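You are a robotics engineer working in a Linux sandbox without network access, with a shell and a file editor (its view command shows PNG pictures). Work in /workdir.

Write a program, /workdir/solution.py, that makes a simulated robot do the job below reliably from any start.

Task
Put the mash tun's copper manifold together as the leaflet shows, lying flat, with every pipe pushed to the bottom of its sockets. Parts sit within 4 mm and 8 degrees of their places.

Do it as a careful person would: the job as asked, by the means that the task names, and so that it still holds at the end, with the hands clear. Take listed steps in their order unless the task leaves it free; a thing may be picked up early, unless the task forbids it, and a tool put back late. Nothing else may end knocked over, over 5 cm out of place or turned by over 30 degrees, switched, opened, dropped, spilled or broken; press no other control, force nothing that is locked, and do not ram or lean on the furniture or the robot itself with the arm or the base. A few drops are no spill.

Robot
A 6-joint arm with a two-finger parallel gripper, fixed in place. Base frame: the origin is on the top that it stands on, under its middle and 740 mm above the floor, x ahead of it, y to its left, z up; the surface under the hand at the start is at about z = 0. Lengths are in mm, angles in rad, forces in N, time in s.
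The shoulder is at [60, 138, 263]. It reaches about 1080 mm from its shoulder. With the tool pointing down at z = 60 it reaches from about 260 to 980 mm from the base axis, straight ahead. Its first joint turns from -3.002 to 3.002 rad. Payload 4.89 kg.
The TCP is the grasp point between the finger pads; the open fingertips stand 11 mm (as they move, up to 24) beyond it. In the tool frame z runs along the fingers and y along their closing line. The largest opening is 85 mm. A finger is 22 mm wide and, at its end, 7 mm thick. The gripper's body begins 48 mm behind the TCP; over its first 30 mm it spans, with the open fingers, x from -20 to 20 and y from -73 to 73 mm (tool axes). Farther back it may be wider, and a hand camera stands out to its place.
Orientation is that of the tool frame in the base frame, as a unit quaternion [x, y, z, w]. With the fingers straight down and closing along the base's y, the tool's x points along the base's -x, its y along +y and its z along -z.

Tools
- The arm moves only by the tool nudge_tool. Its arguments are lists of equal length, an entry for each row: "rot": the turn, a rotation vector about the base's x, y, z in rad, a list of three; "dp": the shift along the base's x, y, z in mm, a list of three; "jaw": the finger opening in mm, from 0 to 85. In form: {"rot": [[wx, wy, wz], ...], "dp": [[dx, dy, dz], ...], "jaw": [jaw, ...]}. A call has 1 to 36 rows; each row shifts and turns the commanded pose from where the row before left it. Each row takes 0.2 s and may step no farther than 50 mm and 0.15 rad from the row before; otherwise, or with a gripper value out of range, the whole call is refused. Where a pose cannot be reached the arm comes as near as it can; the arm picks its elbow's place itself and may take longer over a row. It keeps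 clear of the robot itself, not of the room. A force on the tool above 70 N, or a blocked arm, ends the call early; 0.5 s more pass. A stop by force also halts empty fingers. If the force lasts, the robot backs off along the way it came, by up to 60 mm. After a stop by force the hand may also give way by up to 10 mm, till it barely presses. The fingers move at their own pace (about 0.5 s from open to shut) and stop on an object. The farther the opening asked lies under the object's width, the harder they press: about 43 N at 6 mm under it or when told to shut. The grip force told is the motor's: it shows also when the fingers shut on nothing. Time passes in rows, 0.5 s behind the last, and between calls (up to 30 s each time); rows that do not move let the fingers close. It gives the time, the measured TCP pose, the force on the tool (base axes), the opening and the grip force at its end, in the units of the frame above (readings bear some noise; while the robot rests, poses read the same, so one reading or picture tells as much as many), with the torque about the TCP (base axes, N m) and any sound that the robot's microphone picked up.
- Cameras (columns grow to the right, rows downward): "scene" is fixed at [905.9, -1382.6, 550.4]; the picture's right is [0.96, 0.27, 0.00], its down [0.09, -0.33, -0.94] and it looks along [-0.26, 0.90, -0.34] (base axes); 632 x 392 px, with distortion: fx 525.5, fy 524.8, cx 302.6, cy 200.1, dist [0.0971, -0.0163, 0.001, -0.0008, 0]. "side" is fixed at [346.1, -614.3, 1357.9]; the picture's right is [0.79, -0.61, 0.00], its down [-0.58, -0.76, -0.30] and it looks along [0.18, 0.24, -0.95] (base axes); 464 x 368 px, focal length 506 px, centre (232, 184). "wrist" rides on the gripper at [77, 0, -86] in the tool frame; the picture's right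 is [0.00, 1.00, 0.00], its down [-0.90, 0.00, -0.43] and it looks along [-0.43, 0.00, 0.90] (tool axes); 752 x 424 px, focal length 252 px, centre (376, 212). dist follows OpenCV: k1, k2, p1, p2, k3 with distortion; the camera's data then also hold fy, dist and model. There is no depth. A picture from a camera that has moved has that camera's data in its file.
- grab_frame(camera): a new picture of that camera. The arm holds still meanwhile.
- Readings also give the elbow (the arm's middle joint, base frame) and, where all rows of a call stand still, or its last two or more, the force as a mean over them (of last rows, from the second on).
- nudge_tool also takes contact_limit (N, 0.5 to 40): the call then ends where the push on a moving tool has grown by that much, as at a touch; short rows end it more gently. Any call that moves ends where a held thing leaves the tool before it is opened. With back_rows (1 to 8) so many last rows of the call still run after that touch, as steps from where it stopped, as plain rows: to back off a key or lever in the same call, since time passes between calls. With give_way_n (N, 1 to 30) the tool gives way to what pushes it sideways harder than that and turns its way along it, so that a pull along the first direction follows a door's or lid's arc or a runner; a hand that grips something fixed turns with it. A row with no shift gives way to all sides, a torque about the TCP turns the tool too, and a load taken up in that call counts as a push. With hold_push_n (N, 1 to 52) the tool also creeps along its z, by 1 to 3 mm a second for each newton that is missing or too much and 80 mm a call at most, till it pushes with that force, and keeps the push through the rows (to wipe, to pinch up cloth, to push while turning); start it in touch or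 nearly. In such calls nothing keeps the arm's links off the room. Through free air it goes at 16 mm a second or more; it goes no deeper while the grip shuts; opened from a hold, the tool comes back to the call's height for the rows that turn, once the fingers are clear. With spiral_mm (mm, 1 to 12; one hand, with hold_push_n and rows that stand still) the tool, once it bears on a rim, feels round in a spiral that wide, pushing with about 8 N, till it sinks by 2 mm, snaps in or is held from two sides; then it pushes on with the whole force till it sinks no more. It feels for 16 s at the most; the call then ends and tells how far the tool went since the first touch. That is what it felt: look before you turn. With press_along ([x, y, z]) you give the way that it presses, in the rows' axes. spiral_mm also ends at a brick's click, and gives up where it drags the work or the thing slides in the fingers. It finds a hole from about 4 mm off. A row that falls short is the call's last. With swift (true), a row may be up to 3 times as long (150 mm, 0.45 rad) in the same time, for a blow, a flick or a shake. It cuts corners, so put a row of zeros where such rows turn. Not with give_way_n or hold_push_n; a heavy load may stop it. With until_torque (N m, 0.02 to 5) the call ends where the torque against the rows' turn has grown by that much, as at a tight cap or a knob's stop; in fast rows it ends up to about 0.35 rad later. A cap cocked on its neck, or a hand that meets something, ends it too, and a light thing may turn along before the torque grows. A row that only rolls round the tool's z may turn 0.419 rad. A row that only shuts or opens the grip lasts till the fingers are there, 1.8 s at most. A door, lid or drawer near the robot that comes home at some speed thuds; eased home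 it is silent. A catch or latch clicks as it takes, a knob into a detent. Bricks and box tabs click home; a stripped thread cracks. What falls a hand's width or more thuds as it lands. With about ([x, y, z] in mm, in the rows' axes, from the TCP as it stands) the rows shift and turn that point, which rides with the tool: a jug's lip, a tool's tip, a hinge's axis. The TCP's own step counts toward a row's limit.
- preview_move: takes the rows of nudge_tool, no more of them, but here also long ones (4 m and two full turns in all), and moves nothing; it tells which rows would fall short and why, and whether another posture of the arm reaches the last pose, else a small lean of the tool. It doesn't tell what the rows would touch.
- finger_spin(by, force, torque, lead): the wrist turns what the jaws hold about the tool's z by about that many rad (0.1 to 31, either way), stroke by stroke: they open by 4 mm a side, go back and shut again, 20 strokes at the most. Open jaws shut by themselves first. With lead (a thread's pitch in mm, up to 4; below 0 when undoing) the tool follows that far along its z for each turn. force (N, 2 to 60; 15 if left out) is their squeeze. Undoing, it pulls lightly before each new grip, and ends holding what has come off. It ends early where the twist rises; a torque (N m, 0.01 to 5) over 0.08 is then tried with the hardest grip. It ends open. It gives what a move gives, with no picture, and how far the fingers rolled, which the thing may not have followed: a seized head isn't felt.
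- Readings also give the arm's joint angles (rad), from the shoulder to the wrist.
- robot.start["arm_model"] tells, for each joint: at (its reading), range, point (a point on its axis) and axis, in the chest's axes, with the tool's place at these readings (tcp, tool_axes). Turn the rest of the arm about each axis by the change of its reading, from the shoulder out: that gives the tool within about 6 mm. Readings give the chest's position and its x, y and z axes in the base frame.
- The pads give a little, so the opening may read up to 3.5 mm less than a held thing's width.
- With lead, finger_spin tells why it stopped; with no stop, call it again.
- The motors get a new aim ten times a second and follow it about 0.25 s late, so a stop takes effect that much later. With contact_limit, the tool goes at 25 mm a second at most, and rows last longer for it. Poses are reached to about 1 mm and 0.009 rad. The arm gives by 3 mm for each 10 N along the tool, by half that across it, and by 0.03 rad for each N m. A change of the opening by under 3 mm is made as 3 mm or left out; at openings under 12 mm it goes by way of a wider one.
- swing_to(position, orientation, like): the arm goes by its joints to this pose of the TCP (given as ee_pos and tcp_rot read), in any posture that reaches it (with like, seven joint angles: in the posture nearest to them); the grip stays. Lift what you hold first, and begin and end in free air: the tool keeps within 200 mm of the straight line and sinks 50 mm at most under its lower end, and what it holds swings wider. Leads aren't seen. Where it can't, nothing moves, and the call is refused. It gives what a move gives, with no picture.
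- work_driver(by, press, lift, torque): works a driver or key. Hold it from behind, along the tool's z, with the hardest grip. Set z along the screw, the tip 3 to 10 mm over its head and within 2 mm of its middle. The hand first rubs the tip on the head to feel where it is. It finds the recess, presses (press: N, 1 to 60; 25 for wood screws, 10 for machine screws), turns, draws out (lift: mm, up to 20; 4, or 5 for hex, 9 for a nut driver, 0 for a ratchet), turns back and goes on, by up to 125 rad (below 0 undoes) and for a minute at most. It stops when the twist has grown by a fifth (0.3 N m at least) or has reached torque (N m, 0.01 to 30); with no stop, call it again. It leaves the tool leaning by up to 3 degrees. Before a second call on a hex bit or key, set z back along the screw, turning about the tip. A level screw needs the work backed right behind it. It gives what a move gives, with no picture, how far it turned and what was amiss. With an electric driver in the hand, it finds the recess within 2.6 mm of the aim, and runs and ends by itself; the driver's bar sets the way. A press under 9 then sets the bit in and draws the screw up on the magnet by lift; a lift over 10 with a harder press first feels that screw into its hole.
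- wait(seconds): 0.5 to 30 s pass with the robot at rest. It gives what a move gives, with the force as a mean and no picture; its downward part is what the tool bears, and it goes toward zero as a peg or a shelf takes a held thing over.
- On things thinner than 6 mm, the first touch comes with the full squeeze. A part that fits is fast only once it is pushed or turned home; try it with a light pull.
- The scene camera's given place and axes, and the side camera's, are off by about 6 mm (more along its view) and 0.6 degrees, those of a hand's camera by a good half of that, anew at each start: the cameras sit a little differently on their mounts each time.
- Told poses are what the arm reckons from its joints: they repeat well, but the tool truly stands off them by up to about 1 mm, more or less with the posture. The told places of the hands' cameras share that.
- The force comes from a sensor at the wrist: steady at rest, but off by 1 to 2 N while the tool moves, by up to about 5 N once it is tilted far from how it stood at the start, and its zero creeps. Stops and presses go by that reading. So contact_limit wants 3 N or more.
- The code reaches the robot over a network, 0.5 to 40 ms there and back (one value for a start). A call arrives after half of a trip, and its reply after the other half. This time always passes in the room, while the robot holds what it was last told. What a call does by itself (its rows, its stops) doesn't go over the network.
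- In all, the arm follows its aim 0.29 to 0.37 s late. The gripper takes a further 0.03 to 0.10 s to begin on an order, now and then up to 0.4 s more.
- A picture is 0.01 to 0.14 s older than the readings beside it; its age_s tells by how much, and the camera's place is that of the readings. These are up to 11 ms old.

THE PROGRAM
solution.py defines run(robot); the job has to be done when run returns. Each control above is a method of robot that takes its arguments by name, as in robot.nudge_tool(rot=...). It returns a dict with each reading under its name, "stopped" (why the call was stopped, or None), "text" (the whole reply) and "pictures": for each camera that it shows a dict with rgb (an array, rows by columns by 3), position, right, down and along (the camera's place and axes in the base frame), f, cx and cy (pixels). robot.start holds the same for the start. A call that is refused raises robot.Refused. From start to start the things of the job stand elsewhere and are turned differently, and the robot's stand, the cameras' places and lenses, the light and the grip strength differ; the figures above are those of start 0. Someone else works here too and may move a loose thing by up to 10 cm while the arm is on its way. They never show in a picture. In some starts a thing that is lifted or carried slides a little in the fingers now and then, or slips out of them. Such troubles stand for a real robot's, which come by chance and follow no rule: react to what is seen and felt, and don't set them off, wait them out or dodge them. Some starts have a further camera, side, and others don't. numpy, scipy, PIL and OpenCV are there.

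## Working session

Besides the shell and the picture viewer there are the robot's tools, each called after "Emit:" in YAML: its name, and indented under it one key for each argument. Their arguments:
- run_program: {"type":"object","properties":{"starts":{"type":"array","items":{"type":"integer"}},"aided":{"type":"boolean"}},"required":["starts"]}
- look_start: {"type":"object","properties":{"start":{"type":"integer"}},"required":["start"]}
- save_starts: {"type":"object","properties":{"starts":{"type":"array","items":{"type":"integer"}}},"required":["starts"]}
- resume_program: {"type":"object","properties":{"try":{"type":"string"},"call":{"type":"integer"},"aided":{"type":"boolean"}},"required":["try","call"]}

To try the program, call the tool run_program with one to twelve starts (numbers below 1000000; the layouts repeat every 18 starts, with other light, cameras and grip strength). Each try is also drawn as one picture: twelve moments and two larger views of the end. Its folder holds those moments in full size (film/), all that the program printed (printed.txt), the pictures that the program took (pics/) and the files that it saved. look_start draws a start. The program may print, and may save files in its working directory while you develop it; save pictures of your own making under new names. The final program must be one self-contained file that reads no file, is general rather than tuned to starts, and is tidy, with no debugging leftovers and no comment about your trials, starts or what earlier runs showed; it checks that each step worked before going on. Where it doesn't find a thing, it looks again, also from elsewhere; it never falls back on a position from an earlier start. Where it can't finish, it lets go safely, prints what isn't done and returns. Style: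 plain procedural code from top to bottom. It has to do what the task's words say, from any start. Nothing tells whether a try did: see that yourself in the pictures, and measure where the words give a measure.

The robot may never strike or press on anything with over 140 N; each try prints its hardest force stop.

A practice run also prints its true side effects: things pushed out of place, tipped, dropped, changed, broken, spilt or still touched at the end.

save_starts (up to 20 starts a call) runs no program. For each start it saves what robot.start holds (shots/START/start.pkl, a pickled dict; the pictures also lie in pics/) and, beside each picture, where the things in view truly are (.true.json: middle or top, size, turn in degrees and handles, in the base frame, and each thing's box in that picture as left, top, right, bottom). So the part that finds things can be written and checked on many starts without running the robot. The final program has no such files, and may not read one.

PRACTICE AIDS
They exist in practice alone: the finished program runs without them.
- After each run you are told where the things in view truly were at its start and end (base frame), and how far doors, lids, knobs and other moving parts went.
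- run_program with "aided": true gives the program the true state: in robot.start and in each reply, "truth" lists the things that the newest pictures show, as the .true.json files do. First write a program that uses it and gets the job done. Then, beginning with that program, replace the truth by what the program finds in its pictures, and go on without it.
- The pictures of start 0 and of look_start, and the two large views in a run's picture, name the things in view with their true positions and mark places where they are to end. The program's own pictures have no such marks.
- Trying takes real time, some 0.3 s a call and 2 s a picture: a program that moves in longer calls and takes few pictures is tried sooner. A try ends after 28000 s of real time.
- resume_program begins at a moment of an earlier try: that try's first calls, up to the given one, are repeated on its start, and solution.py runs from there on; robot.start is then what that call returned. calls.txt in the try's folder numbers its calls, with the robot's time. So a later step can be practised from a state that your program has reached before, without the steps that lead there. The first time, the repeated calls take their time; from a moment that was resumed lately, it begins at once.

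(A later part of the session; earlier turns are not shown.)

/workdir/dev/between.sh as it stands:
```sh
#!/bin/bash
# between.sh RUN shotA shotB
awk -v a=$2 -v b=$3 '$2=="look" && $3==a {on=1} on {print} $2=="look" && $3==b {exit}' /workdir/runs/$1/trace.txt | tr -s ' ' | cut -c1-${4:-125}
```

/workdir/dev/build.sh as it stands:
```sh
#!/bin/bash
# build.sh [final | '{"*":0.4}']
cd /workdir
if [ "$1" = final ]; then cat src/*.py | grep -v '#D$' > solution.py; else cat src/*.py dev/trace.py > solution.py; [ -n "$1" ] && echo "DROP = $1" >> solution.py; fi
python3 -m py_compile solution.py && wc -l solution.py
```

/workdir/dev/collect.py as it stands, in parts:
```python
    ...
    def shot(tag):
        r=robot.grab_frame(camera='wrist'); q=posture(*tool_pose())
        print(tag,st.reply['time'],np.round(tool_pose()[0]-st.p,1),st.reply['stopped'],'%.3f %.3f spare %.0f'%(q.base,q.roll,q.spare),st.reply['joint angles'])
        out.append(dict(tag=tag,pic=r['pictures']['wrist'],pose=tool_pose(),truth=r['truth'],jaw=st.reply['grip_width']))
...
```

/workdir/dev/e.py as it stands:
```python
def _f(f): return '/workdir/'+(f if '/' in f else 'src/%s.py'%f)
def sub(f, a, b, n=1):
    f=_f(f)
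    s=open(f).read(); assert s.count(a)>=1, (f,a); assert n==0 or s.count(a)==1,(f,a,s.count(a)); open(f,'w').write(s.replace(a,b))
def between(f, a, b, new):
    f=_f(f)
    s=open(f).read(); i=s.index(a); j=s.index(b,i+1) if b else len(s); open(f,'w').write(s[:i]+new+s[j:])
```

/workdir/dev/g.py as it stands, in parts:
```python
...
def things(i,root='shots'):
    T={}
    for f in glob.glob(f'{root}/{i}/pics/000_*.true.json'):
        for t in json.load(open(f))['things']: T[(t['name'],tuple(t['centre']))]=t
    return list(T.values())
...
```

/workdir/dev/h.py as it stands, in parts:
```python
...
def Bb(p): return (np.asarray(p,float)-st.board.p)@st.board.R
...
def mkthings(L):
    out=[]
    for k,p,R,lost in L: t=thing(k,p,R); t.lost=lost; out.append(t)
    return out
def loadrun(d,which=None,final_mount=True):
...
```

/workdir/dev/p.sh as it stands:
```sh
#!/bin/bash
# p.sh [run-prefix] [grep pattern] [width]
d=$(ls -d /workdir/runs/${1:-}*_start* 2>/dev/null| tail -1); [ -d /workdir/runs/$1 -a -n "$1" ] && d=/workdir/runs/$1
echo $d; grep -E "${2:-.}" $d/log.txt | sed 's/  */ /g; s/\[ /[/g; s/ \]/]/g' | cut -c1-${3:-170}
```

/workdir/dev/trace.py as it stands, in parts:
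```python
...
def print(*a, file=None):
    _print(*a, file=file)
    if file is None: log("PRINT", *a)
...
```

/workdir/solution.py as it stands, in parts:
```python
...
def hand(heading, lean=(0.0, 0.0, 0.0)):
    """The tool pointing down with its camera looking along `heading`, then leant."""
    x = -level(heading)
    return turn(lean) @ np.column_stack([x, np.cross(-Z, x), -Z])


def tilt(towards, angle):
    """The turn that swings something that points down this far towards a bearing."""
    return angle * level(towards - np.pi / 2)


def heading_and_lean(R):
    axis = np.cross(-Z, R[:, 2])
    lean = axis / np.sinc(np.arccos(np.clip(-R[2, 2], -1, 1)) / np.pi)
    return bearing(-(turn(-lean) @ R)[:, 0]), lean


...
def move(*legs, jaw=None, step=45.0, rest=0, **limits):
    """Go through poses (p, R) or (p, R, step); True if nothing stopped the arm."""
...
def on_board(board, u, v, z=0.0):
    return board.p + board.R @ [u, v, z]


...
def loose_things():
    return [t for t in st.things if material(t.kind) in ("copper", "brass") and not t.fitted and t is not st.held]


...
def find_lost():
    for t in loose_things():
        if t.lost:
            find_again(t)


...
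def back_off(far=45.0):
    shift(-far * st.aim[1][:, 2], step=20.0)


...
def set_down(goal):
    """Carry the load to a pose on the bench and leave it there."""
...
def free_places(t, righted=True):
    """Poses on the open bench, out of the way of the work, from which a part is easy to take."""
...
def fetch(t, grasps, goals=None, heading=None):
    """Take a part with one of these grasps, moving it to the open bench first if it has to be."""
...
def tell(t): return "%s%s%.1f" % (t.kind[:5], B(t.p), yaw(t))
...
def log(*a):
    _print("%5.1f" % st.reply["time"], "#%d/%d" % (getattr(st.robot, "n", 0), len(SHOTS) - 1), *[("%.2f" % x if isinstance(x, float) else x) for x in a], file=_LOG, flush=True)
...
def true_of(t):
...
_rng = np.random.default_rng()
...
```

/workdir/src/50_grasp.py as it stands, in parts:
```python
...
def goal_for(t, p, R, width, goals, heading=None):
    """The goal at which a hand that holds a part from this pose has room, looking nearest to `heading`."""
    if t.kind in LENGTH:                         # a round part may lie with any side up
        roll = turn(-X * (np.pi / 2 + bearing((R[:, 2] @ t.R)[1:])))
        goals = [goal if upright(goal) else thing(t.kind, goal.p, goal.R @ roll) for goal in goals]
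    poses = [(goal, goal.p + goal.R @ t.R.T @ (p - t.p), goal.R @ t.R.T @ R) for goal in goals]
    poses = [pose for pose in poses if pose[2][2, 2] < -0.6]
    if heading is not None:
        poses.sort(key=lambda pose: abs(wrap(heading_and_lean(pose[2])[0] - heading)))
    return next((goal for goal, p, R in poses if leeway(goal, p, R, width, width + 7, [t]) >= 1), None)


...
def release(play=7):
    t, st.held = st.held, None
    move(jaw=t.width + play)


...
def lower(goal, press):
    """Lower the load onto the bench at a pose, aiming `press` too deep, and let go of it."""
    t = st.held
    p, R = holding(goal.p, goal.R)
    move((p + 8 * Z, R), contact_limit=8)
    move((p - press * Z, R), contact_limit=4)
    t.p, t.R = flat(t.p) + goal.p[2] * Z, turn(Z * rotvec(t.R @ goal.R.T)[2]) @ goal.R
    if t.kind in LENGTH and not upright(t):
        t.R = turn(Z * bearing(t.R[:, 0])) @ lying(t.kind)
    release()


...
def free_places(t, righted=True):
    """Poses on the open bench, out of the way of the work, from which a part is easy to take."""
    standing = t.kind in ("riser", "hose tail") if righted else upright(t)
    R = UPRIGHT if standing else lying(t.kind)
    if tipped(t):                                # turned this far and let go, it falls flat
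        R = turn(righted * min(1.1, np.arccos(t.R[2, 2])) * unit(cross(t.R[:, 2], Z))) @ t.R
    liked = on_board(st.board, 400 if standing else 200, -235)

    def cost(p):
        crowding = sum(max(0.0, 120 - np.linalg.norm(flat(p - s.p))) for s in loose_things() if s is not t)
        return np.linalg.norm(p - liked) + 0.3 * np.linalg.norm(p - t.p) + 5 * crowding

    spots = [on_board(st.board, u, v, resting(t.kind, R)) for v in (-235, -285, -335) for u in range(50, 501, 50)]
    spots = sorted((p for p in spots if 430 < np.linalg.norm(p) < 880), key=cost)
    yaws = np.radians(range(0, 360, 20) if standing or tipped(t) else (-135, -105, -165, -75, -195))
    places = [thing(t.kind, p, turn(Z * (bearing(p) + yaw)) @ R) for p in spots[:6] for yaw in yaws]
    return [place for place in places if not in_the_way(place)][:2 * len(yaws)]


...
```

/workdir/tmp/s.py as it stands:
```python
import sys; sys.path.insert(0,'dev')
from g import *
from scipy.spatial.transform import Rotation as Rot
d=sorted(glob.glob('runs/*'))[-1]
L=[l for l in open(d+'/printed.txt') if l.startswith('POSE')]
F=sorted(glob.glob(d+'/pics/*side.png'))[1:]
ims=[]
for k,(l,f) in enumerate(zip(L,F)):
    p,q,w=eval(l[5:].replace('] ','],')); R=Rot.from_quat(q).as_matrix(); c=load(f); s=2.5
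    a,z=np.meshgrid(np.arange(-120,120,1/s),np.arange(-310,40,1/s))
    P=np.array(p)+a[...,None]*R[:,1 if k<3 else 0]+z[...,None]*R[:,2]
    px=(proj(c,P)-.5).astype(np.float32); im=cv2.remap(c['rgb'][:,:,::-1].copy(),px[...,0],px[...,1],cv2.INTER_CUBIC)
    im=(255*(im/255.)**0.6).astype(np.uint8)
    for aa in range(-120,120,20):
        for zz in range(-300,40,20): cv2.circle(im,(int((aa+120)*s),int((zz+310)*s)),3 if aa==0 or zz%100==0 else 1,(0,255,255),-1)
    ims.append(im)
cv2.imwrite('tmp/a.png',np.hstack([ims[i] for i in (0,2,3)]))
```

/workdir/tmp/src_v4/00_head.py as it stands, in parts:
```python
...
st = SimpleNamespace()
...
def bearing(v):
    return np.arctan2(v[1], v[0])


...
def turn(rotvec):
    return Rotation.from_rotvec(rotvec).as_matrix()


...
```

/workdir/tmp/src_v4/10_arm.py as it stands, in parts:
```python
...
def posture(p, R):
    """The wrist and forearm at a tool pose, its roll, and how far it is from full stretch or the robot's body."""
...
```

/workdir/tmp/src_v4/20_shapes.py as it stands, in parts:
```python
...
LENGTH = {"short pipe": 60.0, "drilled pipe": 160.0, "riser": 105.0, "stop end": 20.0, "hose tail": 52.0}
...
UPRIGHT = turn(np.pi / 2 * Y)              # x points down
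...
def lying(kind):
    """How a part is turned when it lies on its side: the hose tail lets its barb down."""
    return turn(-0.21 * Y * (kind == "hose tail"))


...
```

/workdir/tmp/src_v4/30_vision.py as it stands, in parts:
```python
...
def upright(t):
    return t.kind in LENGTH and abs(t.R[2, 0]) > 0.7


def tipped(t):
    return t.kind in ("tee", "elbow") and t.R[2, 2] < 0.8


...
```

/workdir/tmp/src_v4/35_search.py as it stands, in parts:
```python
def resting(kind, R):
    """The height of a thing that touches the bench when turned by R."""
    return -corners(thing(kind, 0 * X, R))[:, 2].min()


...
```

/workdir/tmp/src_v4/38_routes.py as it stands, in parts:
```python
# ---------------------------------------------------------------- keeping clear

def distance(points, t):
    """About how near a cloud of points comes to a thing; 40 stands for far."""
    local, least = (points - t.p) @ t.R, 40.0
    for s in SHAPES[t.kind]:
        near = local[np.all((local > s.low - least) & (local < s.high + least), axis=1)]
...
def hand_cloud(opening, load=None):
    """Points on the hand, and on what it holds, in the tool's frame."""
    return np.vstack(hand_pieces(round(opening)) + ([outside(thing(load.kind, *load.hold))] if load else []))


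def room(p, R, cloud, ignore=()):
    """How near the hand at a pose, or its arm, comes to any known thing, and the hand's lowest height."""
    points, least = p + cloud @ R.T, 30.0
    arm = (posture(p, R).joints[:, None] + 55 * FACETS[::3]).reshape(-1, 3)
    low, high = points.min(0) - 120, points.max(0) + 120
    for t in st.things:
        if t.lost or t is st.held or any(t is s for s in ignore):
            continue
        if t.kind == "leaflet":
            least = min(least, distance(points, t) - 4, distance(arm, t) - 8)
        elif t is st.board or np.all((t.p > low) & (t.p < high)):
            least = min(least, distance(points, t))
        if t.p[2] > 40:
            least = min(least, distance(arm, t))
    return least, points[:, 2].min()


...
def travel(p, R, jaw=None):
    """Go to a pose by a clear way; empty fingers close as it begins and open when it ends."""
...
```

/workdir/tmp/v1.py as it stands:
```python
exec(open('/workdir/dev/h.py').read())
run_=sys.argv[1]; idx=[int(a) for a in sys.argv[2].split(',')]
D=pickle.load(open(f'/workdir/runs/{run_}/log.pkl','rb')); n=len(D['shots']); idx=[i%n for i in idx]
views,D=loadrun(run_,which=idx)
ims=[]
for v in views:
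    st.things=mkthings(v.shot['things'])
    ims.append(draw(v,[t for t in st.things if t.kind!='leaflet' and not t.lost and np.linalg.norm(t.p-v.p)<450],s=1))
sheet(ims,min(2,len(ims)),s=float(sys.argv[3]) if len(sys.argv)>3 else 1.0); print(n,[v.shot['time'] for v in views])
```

```bash
cd /workdir; dev/p.sh 032_start61 "hose|DROP" 150 | sed -n '6,40p'; dev/p.sh 032_start63 "riser" 170 | head -12
```

```text
708.8 #465/105 see hose [487. -126.9 26.]45.0 0.87/0.90/-0.1 true[487.6 -126.2 26.] y-33 t0 lean 0 cost 0.4
715.7 #470/105 DROP hose tail [235.8 -100.2 132.7] v [-209.2 22.5 64.4]
719.1 #471/105 SLIP hose [235.7 -99.8 129.9]-69.9 after 4.6 s dropped
719.1 #471/105 PRINT Setback: the hose tail slipped out of the fingers
735.7 #485/111 examined hose [369.5 -82.1 17.1]-155.0 0.87 hose [375. -81.5 12.1]-153.4
735.7 #485/111 found again hose [375. -81.5 12.1]-153.4 pitch 12 up 0.98 score 0.87 true[375.9 -81. 12.] y-67 t102
740.0 #487/112 see hose [374.6 -81.6 12.1]-153.6 0.87/0.91/-0.4 true[375.9 -81. 12.] y-67 t102 lean 0 cost 0.3
759.3 #500/114 see hose [202.6 -236.1 12.1]-123.9 0.86/0.91/-0.4 true[203.4 -235.2 12.] y-40 t102 lean 0 cost 0.3
782.7 #513/116 see hose [199.5 -233.1 12.1]-127.0 0.73/0.87/-0.5 true[199.9 -233.1 12.] y-41 t102 lean 0 cost 2.1
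801.5 #526/118 see hose [202.8 -235.6 12.1]-123.9 0.72/0.89/-0.5 true[202.7 -234.5 12.] y-42 t102 lean 0 cost 4.3
815.6 #536/119 PRINT Setback: the hose tail cannot be taken the way it is needed
832.5 #547/123 see hose [201.4 -235.2 12.1]-124.8 0.90/0.90/-0.4 true[202.7 -234.5 12.] y-44 t102 lean 0 cost 4.8
852.1 #560/125 see hose [201.1 -234.8 12.1]-125.3 0.94/0.87/-0.4 true[202. -233.8 12.] y-46 t102 lean 22 cost 5.0
872.6 #573/127 see hose [198.3 -234.5 12.1]-127.8 0.89/0.91/-0.5 true[198.5 -234.5 12.] y-46 t102 lean 22 cost 5.2
896.1 #586/129 see hose [201.1 -235.1 12.1]-126.4 0.75/0.90/-0.4 true[202. -233.8 12.] y-44 t102 lean 22 cost 6.7
909.9 #596/130 PRINT Setback: the hose tail cannot be taken the way it is needed
929.9 #607/134 see hose [200.8 -234.2 12.1]-125.5 0.92/0.91/-0.6 true[200.6 -233.8 12.] y-43 t102 lean 22 cost 6.1
938.0 #612/134 SLIP hose [199.8 -235. 49.9]-125.5 after 2.3 s stopped in row 5: the held thing left the tool; the commanded pose is now the measured o
938.0 #612/134 PRINT Setback: the hose tail slipped out of the fingers
955.9 #626/140 examined hose [188.1 -244.8 17.1]-125.0 0.88 hose [189.8 -247.9 12.1]-123.2
955.9 #626/140 found again hose [189.8 -247.9 12.1]-123.2 pitch 12 up 0.98 score 0.88 true[190.7 -248. 12.] y-41 t102
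961.8 #628/141 see hose [189.5 -248. 12.1]-123.0 0.87/0.91/-0.4 true[190.7 -248. 12.] y-41 t102 lean 0 cost 0.7
980.8 #641/143 see hose [200.5 -235.1 12.1]-125.6 0.88/0.90/-0.4 true[201.3 -234.5 12.] y-43 t102 lean 0 cost 8.3
987.6 #645/143 SLIP hose [200.5 -235.4 27.]-125.6 after 1.2 s None
987.6 #645/143 PRINT Setback: the hose tail slipped out of the fingers
1007.9 #659/149 examined hose [199.7 -230.4 17.1]-125.0 0.88 hose [201.2 -232.6 12.1]-124.6
1007.9 #659/149 found again hose [201.2 -232.6 12.1]-124.6 pitch 12 up 0.98 score 0.88 true[202. -232.4 12.] y-37 t102
1014.5 #661/150 see hose [201. -233.3 12.1]-124.9 0.72/0.87/-0.5 true[202. -232.4 12.] y-37 t102 lean 40 cost 8.6
1036.2 #674/152 see hose [200.4 -234.5 12.1]-125.7 0.97/0.88/-0.4 true[201.3 -233.1 12.] y-38 t102 lean 22 cost 9.4
1056.0 #687/154 see hose [199.4 -236.9 12.1]-126.6 0.95/0.90/-0.4 true[200.6 -235.2 12.] y-38 t102 lean 45 cost 8.9
1080.9 #700/156 see hose [199.6 -235.8 12.1]-125.4 0.78/0.89/-0.5 true[199.9 -235.9 12.] y-38 t102 lean 0 cost 10.1
1094.4 #710/157 PRINT Setback: the hose tail cannot be taken the way it is needed
1114.9 #721/161 see hose [200.9 -232.7 12.1]-125.2 0.91/0.90/-0.5 true[200.6 -232.4 12.] y-38 t102 lean 45 cost 10.0
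1134.7 #734/163 see hose [200.7 -234.4 12.1]-125.6 0.89/0.92/-0.6 true[201.3 -234.5 12.] y-38 t102 lean 22 cost 9.0
1154.6 #747/165 see hose [200.5 -234.8 12.1]-125.5 0.79/0.90/-0.5 true[201.3 -234.5 12.] y-38 t102 lean 22 cost 9.2
/workdir/runs/032_start63
239.7 #166/41 see riser[497.9 63.6 58.5]45.0 0.99/0.89/0.0 true[497.6 62.6 59.] y0 t0 lean 15 cost 3.4
789.1 #552/122 see riser[401.7 -236.3 52.5]163.9 0.88/0.80/-0.1 true[400.8 -236.5 53.] y119 t0 lean 0 cost 0.7
796.2 #557/122 DROP riser [187.1 -106. 152.5] v [-178.1 109. 17.4]
799.0 #558/122 SLIP riser[187.4 -106. 101.3]118.3 after 4.0 s dropped
799.0 #558/122 PRINT Setback: the riser slipped out of the fingers
854.6 #596/140 PRINT Setback: the riser is not to be seen
882.3 #614/149 examined riser[100.9 -447.5 11.]-177.0 0.00 None
909.3 #634/159 examined riser[-495.4 -35.7 11.]-177.0 0.27 riser[-452.1 -4.6 77.]-11.4
921.9 #638/161 PRINT Setback: the riser is not to be seen
979.2 #674/179 PRINT Setback: the riser is not to be seen
1027.9 #708/196 examined riser[-495.8 -35.1 11.]-177.0 0.27 riser[-452.6 -4.3 77.3]-9.5
```

```bash
cd /workdir; python3 tmp/v1.py 032_start55 29,33,35,36 0.9; dev/p.sh 032_start55 "survey" 250; dev/between.sh 032_start55 33 37 | cut -c1-120
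```

```text
165 [171.8, 180.5, 184.3, 185.8]
/workdir/runs/032_start55
 21.6 #15/6 survey [4.6 -2.2 0.9] [0.1 -0.3 0.3] leafl[234.6 127.7 0.]1.5 leafl[819.1 121.8 0.]-0.5 leafl[-514.4 120.5 0.]-0.1 tee[142.4 -77. 13.]-173.7 elbow[574.6 -74.8 13.]-105.1 elbow[487.6 221.6 13.]16.8 hose [238.1 -166.9 26.]45.0
124 look 33
125 182.3 5 dp [ 59.6 -126.1 0.2] -> [431.4 -18.4 252.9] h29 l0 F [-0.1 0.1 0.1] jaw 85/85.1 g0 
126 look 34
127 184.3 5 dp [ 37. 130. -87.6] -> [467.8 111.6 166.1] h30 l26 F [ 0.4 -0.5 0.7] jaw 85/85.1 g0 
128 look 35
129 185.8 4 dp [-63.6 46.4 70. ] -> [404.4 158.6 236. ] h31 l26 F [ 0.7 -0.6 0.5] jaw 85/85.1 g0 
130 look 36
131 189.1 12 dp [-184.6 -280.6 57.5] -> [ 219.9 -122.2 292.8] h90 l0 F [ 0.1 -0.1 -0.1] jaw 85/85.1 g0 
132 look 37
```

View /workdir/tmp/a.png

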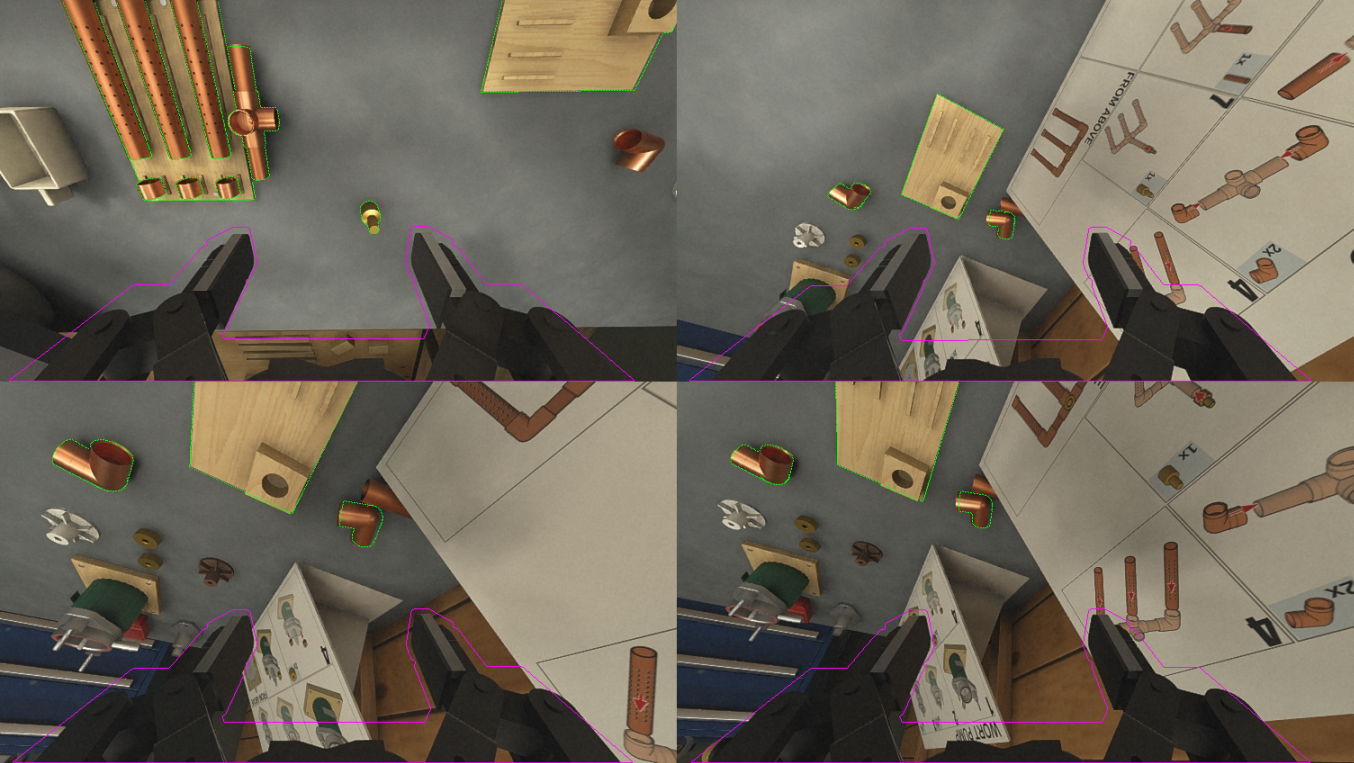

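```bash
cd /workdir; cat > tmp/ed.py <<'EOF'
exec(open('/workdir/dev/e.py').read())
sub('50_grasp', '''    R = UPRIGHT if standing else lying(t.kind)
    if tipped(t):''', '''    R = UPRIGHT if standing else lying(t.kind)
    if standing and not upright(t):              # a quarter turn is all that the hand can give
        R = UPRIGHT @ lying(t.kind)
    if tipped(t):''')
sub('50_grasp', '''    if t.kind in LENGTH and not upright(t):
        t.R = turn(Z * bearing(t.R[:, 0])) @ lying(t.kind)
    release()
''', '''    if t.kind in LENGTH:
        t.R = UPRIGHT if upright(t) else turn(Z * bearing(t.R[:, 0])) @ lying(t.kind)
        t.p[2] = resting(t.kind, t.R)
    release()
''')
sub('38_routes', '''    points, least = p + cloud @ R.T, 30.0
''', '''    points = p + cloud @ R.T
    least = min(30.0, WALL - ((points - st.board.p) @ st.board.R[:, 1]).max())
''')
sub('38_routes', '''# ---------------------------------------------------------------- keeping clear

''', '''# ---------------------------------------------------------------- keeping clear

WALL = 300.0         # how far behind the pipe board's middle the wall's posts and sill begin


''')
EOF
python3 tmp/ed.py; dev/build.sh; grep -h "SLIP" runs/02[4-8]*/log.txt runs/031*/log.txt runs/032*/log.txt | grep -v dropped | sed 's/  */ /g; s/\[ /[/g' | cut -c1-90 | awk '{$1="";$2="";print}' | sed 's/stopped.*//' | column -c 200
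python3 - <<'EOF'
exec(open('/workdir/dev/h.py').read())
views,D=loadrun('032_start55',which=[44,82])
for v in views:
    st.things=mkthings(v.shot['things']); st.board=st.things[0]
    p,R=v.tool; pts=Bb(p+hand_cloud(85)@R.T); i=pts[:,1].argmax(); print(Bb(p),pts[i], Bb(posture(p,R).joints))
views,D=loadrun('024_start25',which=[-1])
EOF
```

```text
1771 solution.py
[371.45 296.2  304.8 ] [330.39 349.87 335.92] [[288.52 232.45 523.09]
 [209.28 189.03 480.31]
 [270.31  77.65 480.31]
 [209.05  44.08 475.87]
 [147.78  10.51 471.44]
 [ 86.52 -23.06 467.  ]]
[375.49 298.67 305.1 ] [333.99 353.02 334.44] [[288.65 239.38 523.13]
 [209.92 195.52 479.85]
 [271.73  84.56 479.85]
 [210.82  50.64 473.51]
 [149.92  16.72 467.17]
 [ 89.02 -17.21 460.82]]bash: column: command not found
```

```bash
cd /workdir; sed -i 's/^WALL = 300.0 /WALL = 320.0 /' src/38_routes.py; grep -h "SLIP" runs/02[4-8]*/log.txt runs/031*/log.txt runs/032*/log.txt | grep -v dropped | sed 's/  */ /g; s/\[ /[/g; s/stopped.*//' | awk '{printf "%s %s; ", substr($4,1,5), $(NF-1)=="s"? $(NF-2):$(NF-1)}'; cat > dev/torture2.py <<'EOF'

def _knock(kind):
    t = next(s for s in loose_things() if s.kind == kind)
    g = fetch(t, any_grasps, free_places(t))
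    p = on_board(st.board, _rng.uniform(200, 400), _rng.uniform(-200, -60), 90 if kind == "hose tail" else 120)
    travel(p, hand(_rng.uniform(-2, 0)))
    move((p, hand(heading_and_lean(st.aim[1])[0], tilt(_rng.uniform(0, 6.3), 0.7))))
    st.held = None
    move(jaw=50); back_off()
    t.lost = True
    find_lost()
    log("STAGED", tell(t), upright(t), true_of(t))
    g = fetch(t, upright_grasps, free_places(t))
    log("FREED", tell(t), true_of(t))
    set_down(g.goal)
_todo = ["hose tail"] * 4 + ["riser"] * 2
def build():
    while _todo:
        _knock(_todo.pop(0))
def deviations(): return []
EOF
dev/build.sh; cat dev/torture2.py >> solution.py
```

```text
elbow 5.7; short 2.7; elbow 3.0; riser 5.0; elbow 7.9; drill 2.4; tee[1 2.6; drill 3.7; stop 3.7; elbow 4.1; elbow 3.0; tee[7 3.7; short 1.0; elbow 3.0; elbow 3.6; drill 1.2; tee[2 3.1; short 3.5; short 1.0; short 3.6; riser 35.9; riser 32.7; riser 32.8; riser 33.9; drill 4.0; riser 4.0; hose 2.9; drill 3.0; short 3.5; short 3.5; riser 6.1; tee[1 2.6; hose 2.8; elbow 4.4; elbow 3.5; elbow 5.7; elbow 3.8; short 6.0; stop 3.5; stop 3.7; hose 2.3; hose 1.2; short 3.5; short 1.1; 1771 solution.py
```

Emit:
run_program:
  starts: [61,58]
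  aided: true

```text
start 61: the program ran to its end; ended at 411 s after 253 calls; force stops 0; side effects: none; picture: runs/033_start61/film.png
truly, at the start (base frame, mm): four-way tee middle [429.0, -241.0, 22.0], turned -146.0 degrees; drilled pipe middle [521.0, -37.0, 17.0], turned -45.0 degrees; stop end middle [435.0, -124.0, 19.0], turned -45.0 degrees; drilled pipe middle [556.0, -72.0, 17.0], turned -45.0 degrees; stop end middle [470.0, -159.0, 19.0], turned -45.0 degrees; drilled pipe middle [591.0, -108.0, 17.0], turned -45.0 degrees; stop end middle [506.0, -194.0, 19.0], turned -45.0 degrees; short pipe middle [852.0, -351.0, 17.0], turned 45.0 degrees; elbow middle [984.0, -488.0, 13.0], turned -84.0 degrees; short pipe middle [887.0, -315.0, 17.0], turned 45.0 degrees; elbow middle [745.0, -259.0, 13.0], turned -60.0 degrees; riser pipe middle [952.0, -380.0, 59.0], turned -45.0 degrees; hose tail middle [811.0, -507.0, 26.0], turned -78.0 degrees
truly, at the end (base frame, mm): four-way tee middle [429.0, -241.0, 22.0], turned -146.0 degrees; drilled pipe middle [521.0, -37.0, 17.0], turned -45.0 degrees; stop end middle [435.0, -124.0, 19.0], turned -45.0 degrees; drilled pipe middle [556.0, -72.0, 17.0], turned -45.0 degrees; stop end middle [470.0, -159.0, 19.0], turned -45.0 degrees; drilled pipe middle [591.0, -108.0, 17.0], turned -45.0 degrees; stop end middle [506.0, -194.0, 19.0], turned -45.0 degrees; short pipe middle [852.0, -351.0, 17.0], turned 45.0 degrees; elbow middle [984.0, -488.0, 13.0], turned -84.0 degrees; short pipe middle [887.0, -315.0, 17.0], turned 45.0 degrees; elbow middle [745.0, -259.0, 13.0], turned -60.0 degrees; riser pipe middle [673.0, -522.0, 53.0], turned -17.0 degrees; hose tail middle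 [577.0, -449.0, 12.0], turned -6.0 degrees; impeller middle [948.0, -651.0, 14.0], turned -45.0 degrees; thumb nut middle [983.0, -573.0, 7.0], turned -45.0 degrees; thumb nut middle [1018.0, -608.0, 7.0], turned -45.0 degrees
Setback: the hose tail slipped out of the fingers
Setback: the hose tail slipped out of the fingers
Setback: the riser slipped out of the fingers
Not done. Not fitted: tee, short pipe, short pipe, elbow, elbow, drilled pipe, drilled pipe, drilled pipe, stop end, stop end, stop end, riser, hose tail - out of place: none

start 58: the program ran to its end; ended at 476 s after 295 calls; force stops 0; side effects: none; picture: runs/033_start58/film.png
truly, at the start (base frame, mm): four-way tee middle [678.0, -332.0, 22.0], turned -132.0 degrees; drilled pipe middle [415.0, -2.0, 17.0], turned -45.0 degrees; stop end middle [329.0, -88.0, 19.0], turned -45.0 degrees; drilled pipe middle [450.0, -37.0, 17.0], turned -45.0 degrees; stop end middle [364.0, -123.0, 19.0], turned -45.0 degrees; drilled pipe middle [485.0, -72.0, 17.0], turned -45.0 degrees; stop end middle [400.0, -159.0, 19.0], turned -45.0 degrees; short pipe middle [746.0, -315.0, 17.0], turned 45.0 degrees; elbow middle [523.0, -270.0, 13.0], turned -156.0 degrees; short pipe middle [781.0, -280.0, 17.0], turned 45.0 degrees; elbow middle [930.0, -410.0, 13.0], turned 146.0 degrees; riser pipe middle [846.0, -345.0, 59.0], turned -45.0 degrees; hose tail middle [596.0, -409.0, 26.0], turned 73.0 degrees; leaflet middle [758.0, -33.0, 133.0], turned -51.0 degrees
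truly, at the end (base frame, mm): four-way tee middle [680.0, -331.0, 22.0], turned -140.0 degrees; drilled pipe middle [415.0, -2.0, 17.0], turned -45.0 degrees; stop end middle [329.0, -88.0, 19.0], turned -45.0 degrees; drilled pipe middle [450.0, -37.0, 17.0], turned -45.0 degrees; stop end middle [364.0, -123.0, 19.0], turned -45.0 degrees; drilled pipe middle [485.0, -72.0, 17.0], turned -45.0 degrees; stop end middle [400.0, -159.0, 19.0], turned -45.0 degrees; short pipe middle [746.0, -315.0, 17.0], turned 45.0 degrees; elbow middle [504.0, -264.0, 13.0], turned -161.0 degrees; short pipe middle [781.0, -280.0, 17.0], turned 45.0 degrees; elbow middle [930.0, -410.0, 13.0], turned 146.0 degrees; riser pipe middle [463.0, -381.0, 53.0], turned 148.0 degrees; hose tail middle [567.0, -486.0, 26.0], turned -58.0 degrees
Setback: the hose tail slipped out of the fingers
Setback: the riser slipped out of the fingers
Not done. Not fitted: tee, short pipe, short pipe, elbow, elbow, drilled pipe, drilled pipe, drilled pipe, stop end, stop end, stop end, riser, hose tail - out of place: none
```

```bash
cd /workdir; for s in 61 58; do dev/p.sh 033_start$s "STAGED|FREED|dragged|missed|PRINT|see|SLIP" 130; done
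```

```text
/workdir/runs/033_start61
 29.4 #17/7 see hose [487. -126.4 26.]45.0 0.92/0.81/-0.4 true[487.7 -126.2 26.] y-33 t0 lean 0 cost 0.4
 49.0 #31/10 STAGED hose [276.7 -73.9 26.]45.0 True true[276.9 -74. 26.] y-46 t0
 51.5 #33/11 see hose [276.6 -73.9 26.]45.0 0.87/0.92/-0.3 true[276.9 -74. 26.] y-46 t0 lean 0 cost 0.3
 58.9 #37/11 FREED hose [276.2 -73.4 40.]45.0 true[276.9 -72.5 40.] y-46 t0
 69.8 #46/13 see hose [400.1 -235.2 26.]45.0 0.89/0.92/-0.1 true[400.8 -234.4 26.] y-83 t0 lean 0 cost 0.3
 89.9 #60/16 STAGED hose [263. -106.5 12.1]59.3 False true[263.5 -105.8 12.] y-38 t102
 95.2 #62/17 see hose [263.4 -105.5 12.1]59.5 0.92/0.94/-0.3 true[263.5 -105.8 12.] y-38 t102 lean 40 cost 8.6
116.7 #75/19 see hose [400.6 -225.4 26.]45.0 0.82/0.88/-0.4 true[401.5 -225.2 26.] y28 t0 lean 0 cost 0.8
123.7 #79/19 FREED hose [401.1 -225.6 39.2]45.0 true[401.5 -225.2 39.] y28 t0
126.6 #80/19 SLIP hose [400. -234.6 60.2]7.1 after 4.0 s stopped in row 12: the held thing left the tool; the commanded pose is no
126.6 #80/19 PRINT Setback: the hose tail slipped out of the fingers
141.9 #90/23 see hose [375. -267.7 12.1]64.1 0.98/0.92/-0.5 true[376. -267.7 12.] y-47 t102 lean 40 cost 8.7
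164.6 #103/25 see hose [400.5 -226.4 26.]45.0 0.82/0.89/-0.4 true[401.5 -225.2 26.] y57 t0 lean 0 cost 0.8
185.2 #117/28 STAGED hose [399.8 -130.5 12.1]157.2 False true[400. -130.5 12.] y-123 t102
189.6 #119/29 see hose [399.1 -130.3 12.1]157.3 0.88/0.91/-0.3 true[400. -130.5 12.] y-123 t102 lean 0 cost 0.6
210.8 #132/31 see hose [203.3 -236.6 12.1]-123.3 0.76/0.88/-0.5 true[204.2 -235.9 12.] y-50 t102 lean 40 cost 8.4
233.9 #145/33 see hose [400.1 -226.8 26.]45.0 0.77/0.91/0.0+ true[400.8 -225.9 26.] y-123 t0 lean 0 cost 0.8
240.9 #149/33 FREED hose [399.6 -227. 39.8]45.0 true[399.3 -225.9 40.] y-124 t0
253.3 #158/35 see hose [407.2 -234.2 26.]45.0 0.58/0.89/0.0+ true[407.8 -233. 26.] y-163 t0 lean 0 cost 0.4
264.4 #163/35 SLIP hose [270. -170.9 86.]-9.8 after 5.2 s stopped in row 18: the held thing left the tool; the commanded pose is n
264.4 #163/35 PRINT Setback: the hose tail slipped out of the fingers
275.0 #173/39 see riser[497.4 62.1 58.5]45.0 1.00/0.87/-0.4 true[497.5 63.3 59.] y0 t0 lean 15 cost 3.3
300.0 #187/42 STAGED riser[336.5 -110.3 11.]-19.3 False true[337. -110. 11.] y-109 t90
306.8 #189/43 see riser[336.5 -110.4 11.]-19.5 1.00/0.84/-0.7 true[337. -110. 11.] y-109 t90 lean 40 cost 13.2
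319.6 #197/47 see riser[336.5 -110.5 11.]-19.5 0.99/0.84/-0.7 true[337. -110. 11.] y-109 t90 lean 40 cost 13.2
345.0 #210/49 see riser[399.6 -333.5 52.5]45.0 1.00/0.78/-0.4 true[400.8 -333.4 53.] y36 t180 lean 0 cost 1.2
352.8 #214/49 FREED riser[399.7 -333. 79.7]45.0 true[399.4 -333.4 80.] y36 t180
354.5 #215/49 SLIP riser[399.7 -332.8 110.2]146.6 after 3.0 s stopped in row 5: the held thing left the tool; the commanded pose i
354.5 #215/49 PRINT Setback: the riser slipped out of the fingers
368.6 #225/53 see riser[319.9 -332.6 11.]-0.8 1.00/0.85/-0.6 true[320.2 -332. 11.] y89 t90 lean 40 cost 13.1
392.2 #241/57 STAGED riser[249.6 -93.9 53.8]-172.4 True true[250.1 -93.8 53.] y66 t180
395.0 #243/58 see riser[250. -94.1 53.8]-172.4 0.95/0.81/-0.4 true[250.1 -93.8 53.] y66 t180 lean 0 cost 0.8
402.8 #247/58 FREED riser[249.2 -94.1 80.8]-172.4 true[249.4 -93.1 80.] y66 t180
410.7 #253/59 PRINT Not done. Not fitted: tee, short pipe, short pipe, elbow, elbow, drilled pipe, drilled pipe, drilled pipe, sto
/workdir/runs/033_start58
 28.0 #17/7 see hose [365.8 -159.7 26.]44.9 0.81/0.93/-0.2 true[365.6 -161.3 26.] y118 t0 lean 0 cost 0.4
 48.3 #31/10 STAGED hose [334.4 -65.6 12.1]164.5 False true[334.7 -66.5 12.] y118 t102
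 53.7 #33/11 see hose [333.9 -65.2 12.1]164.9 0.89/0.86/-0.2 true[334.7 -66.5 12.] y118 t102 lean 0 cost 0.6
 74.6 #46/13 see hose [198.6 -230.1 12.1]-132.5 0.72/0.88/-0.2 true[200. -230.2 12.] y-92 t102 lean 40 cost 8.5
 88.8 #52/14 hold unseen [0. 0. -0.] [0. -0. -0.]
 97.5 #59/15 see hose [401.6 -235.2 26.]44.9 unseen true[407.2 -228.6 26.] y-128 t0 lean 0 cost 0.8
107.1 #67/19 see hose [407.5 -227.1 26.]44.9 0.88/0.95/-0.0 true[407.2 -228.6 26.] y-128 t0 lean 0 cost 0.2
114.0 #71/19 FREED hose [407.6 -227.6 40.1]44.8 true[406.5 -227.9 40.] y-128 t0
116.9 #72/19 SLIP hose [400.2 -235.1 60.8]4.0 after 4.0 s stopped in row 12: the held thing left the tool; the commanded pose is n
116.9 #72/19 PRINT Setback: the hose tail slipped out of the fingers
130.8 #82/23 see hose [376.7 -160.5 12.1]7.4 0.99/0.93/-0.2 true[374.8 -162. 12.] y95 t102 lean 40 cost 8.4
152.8 #95/25 see hose [402.9 -228.3 26.]44.9 0.80/0.91/-0.2 true[402.9 -230. 26.] y165 t0 lean 0 cost 0.8
175.3 #109/28 STAGED hose [252.4 -88.8 12.1]-160.7 False true[252.7 -90.3 12.] y161 t102
179.4 #111/29 see hose [251.6 -89.6 12.1]-159.7 0.67/0.89/-0.1 true[252.7 -90.3 12.] y161 t102 lean 45 cost 11.9
193.1 #117/30 hold unseen [0. 0. -0.] [0. 0. -0.]
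201.9 #124/31 see hose [402.5 -233.6 26.]44.9 0.75/0.90/-0.2 true[402.2 -234.9 26.] y-130 t0 lean 0 cost 0.7
208.8 #128/31 FREED hose [402.1 -233.5 40.1]44.9 true[401.5 -234.2 40.] y-131 t0
220.6 #137/33 see hose [405.3 -234.6 26.]44.9 0.77/0.93/0.1 true[405.8 -235.7 26.] y-174 t0 lean 0 cost 0.4
244.2 #151/36 STAGED hose [408.4 -176.5 12.1]-142.9 False true[408.7 -177.7 12.] y-143 t102
248.9 #153/37 see hose [407.1 -177.4 12.1]-143.0 0.74/0.89/-0.2 true[408.7 -177.7 12.] y-143 t102 lean 40 cost 8.5
263.1 #159/38 hold unseen [0. 0. -0.] [0. -0. -0.]
271.6 #166/39 see hose [404.4 -226.2 26.]44.9 0.66/0.91/-0.1+ true[404.4 -227.2 26.] y-111 t0 lean 0 cost 0.8
278.6 #170/39 FREED hose [404.3 -226.2 40.4]45.1 true[403.7 -226.5 40.] y-113 t0
289.6 #179/41 see hose [405.7 -235.1 26.]44.9 0.76/0.93/-0.1 true[405.8 -235.7 26.] y-154 t0 lean 0 cost 0.4
311.9 #193/44 STAGED hose [330.3 -79.7 26.]44.9 True true[330.5 -80.6 26.] y27 t0
314.3 #195/45 see hose [331. -79.3 26.]44.9 0.90/0.94/0.1 true[330.5 -80.6 26.] y27 t0 lean 0 cost 0.3
326.0 #205/50 see hose [330.3 -80.1 26.]44.9 0.87/0.94/0.0 true[330.5 -80.6 26.] y27 t0 lean 0 cost 0.3
332.9 #209/50 FREED hose [330.3 -80.4 40.3]44.9 true[330.5 -80.6 41.] y27 t0
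344.0 #217/52 see riser[498.3 61.1 58.5]44.9 0.88/0.91/0.0 true[497.7 60.4 59.] y-0 t0 lean 0 cost 0.7
365.8 #231/55 STAGED riser[272.4 -143.8 11.]57.8 False true[273. -144.8 11.] y148 t90
373.3 #233/56 see riser[273.1 -142.5 11.]57.7 0.99/0.93/-0.1 true[273. -144.8 11.] y148 t90 lean 40 cost 13.3
397.7 #246/58 see riser[252.1 -234.6 52.5]44.9 0.91/0.84/-0.1 true[250.9 -236. 53.] y12 t0 lean 0 cost 1.2
405.4 #250/58 FREED riser[251.8 -235. 80.4]44.8 true[250.9 -236. 80.] y13 t0
415.9 #259/60 see riser[249.9 -235.2 52.5]44.9 0.90/0.79/-0.6 true[250.2 -236.7 53.] y-27 t0 lean 0 cost 0.7
436.0 #273/63 STAGED riser[392.8 -132. 11.]10.5 False true[393.3 -133.8 11.] y-80 t90
442.1 #275/64 see riser[393.9 -131.8 11.]10.4 1.00/0.88/-0.4 true[393.3 -133.8 11.] y-80 t90 lean 40 cost 13.1
465.9 #288/66 see riser[251.5 -234.2 52.5]44.9 0.95/0.81/-0.2 true[251.6 -235.3 53.] y-160 t180 lean 0 cost 1.3
472.9 #292/66 FREED riser[251.5 -234.6 80.3]44.9 true[251.6 -235.3 53.] y-167 t179
473.6 #293/66 SLIP riser[251.6 -234.4 82.5]44.9 after 2.0 s stopped in row 1: the held thing left the tool; the commanded pose is 
473.6 #293/66 PRINT Setback: the riser slipped out of the fingers
475.8 #295/66 PRINT Not done. Not fitted: tee, short pipe, short pipe, elbow, elbow, drilled pipe, drilled pipe, drilled pipe, sto
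```

```bash
cd /workdir; dev/build.sh '{"*":0.2}'
```

```text
1772 solution.py
```

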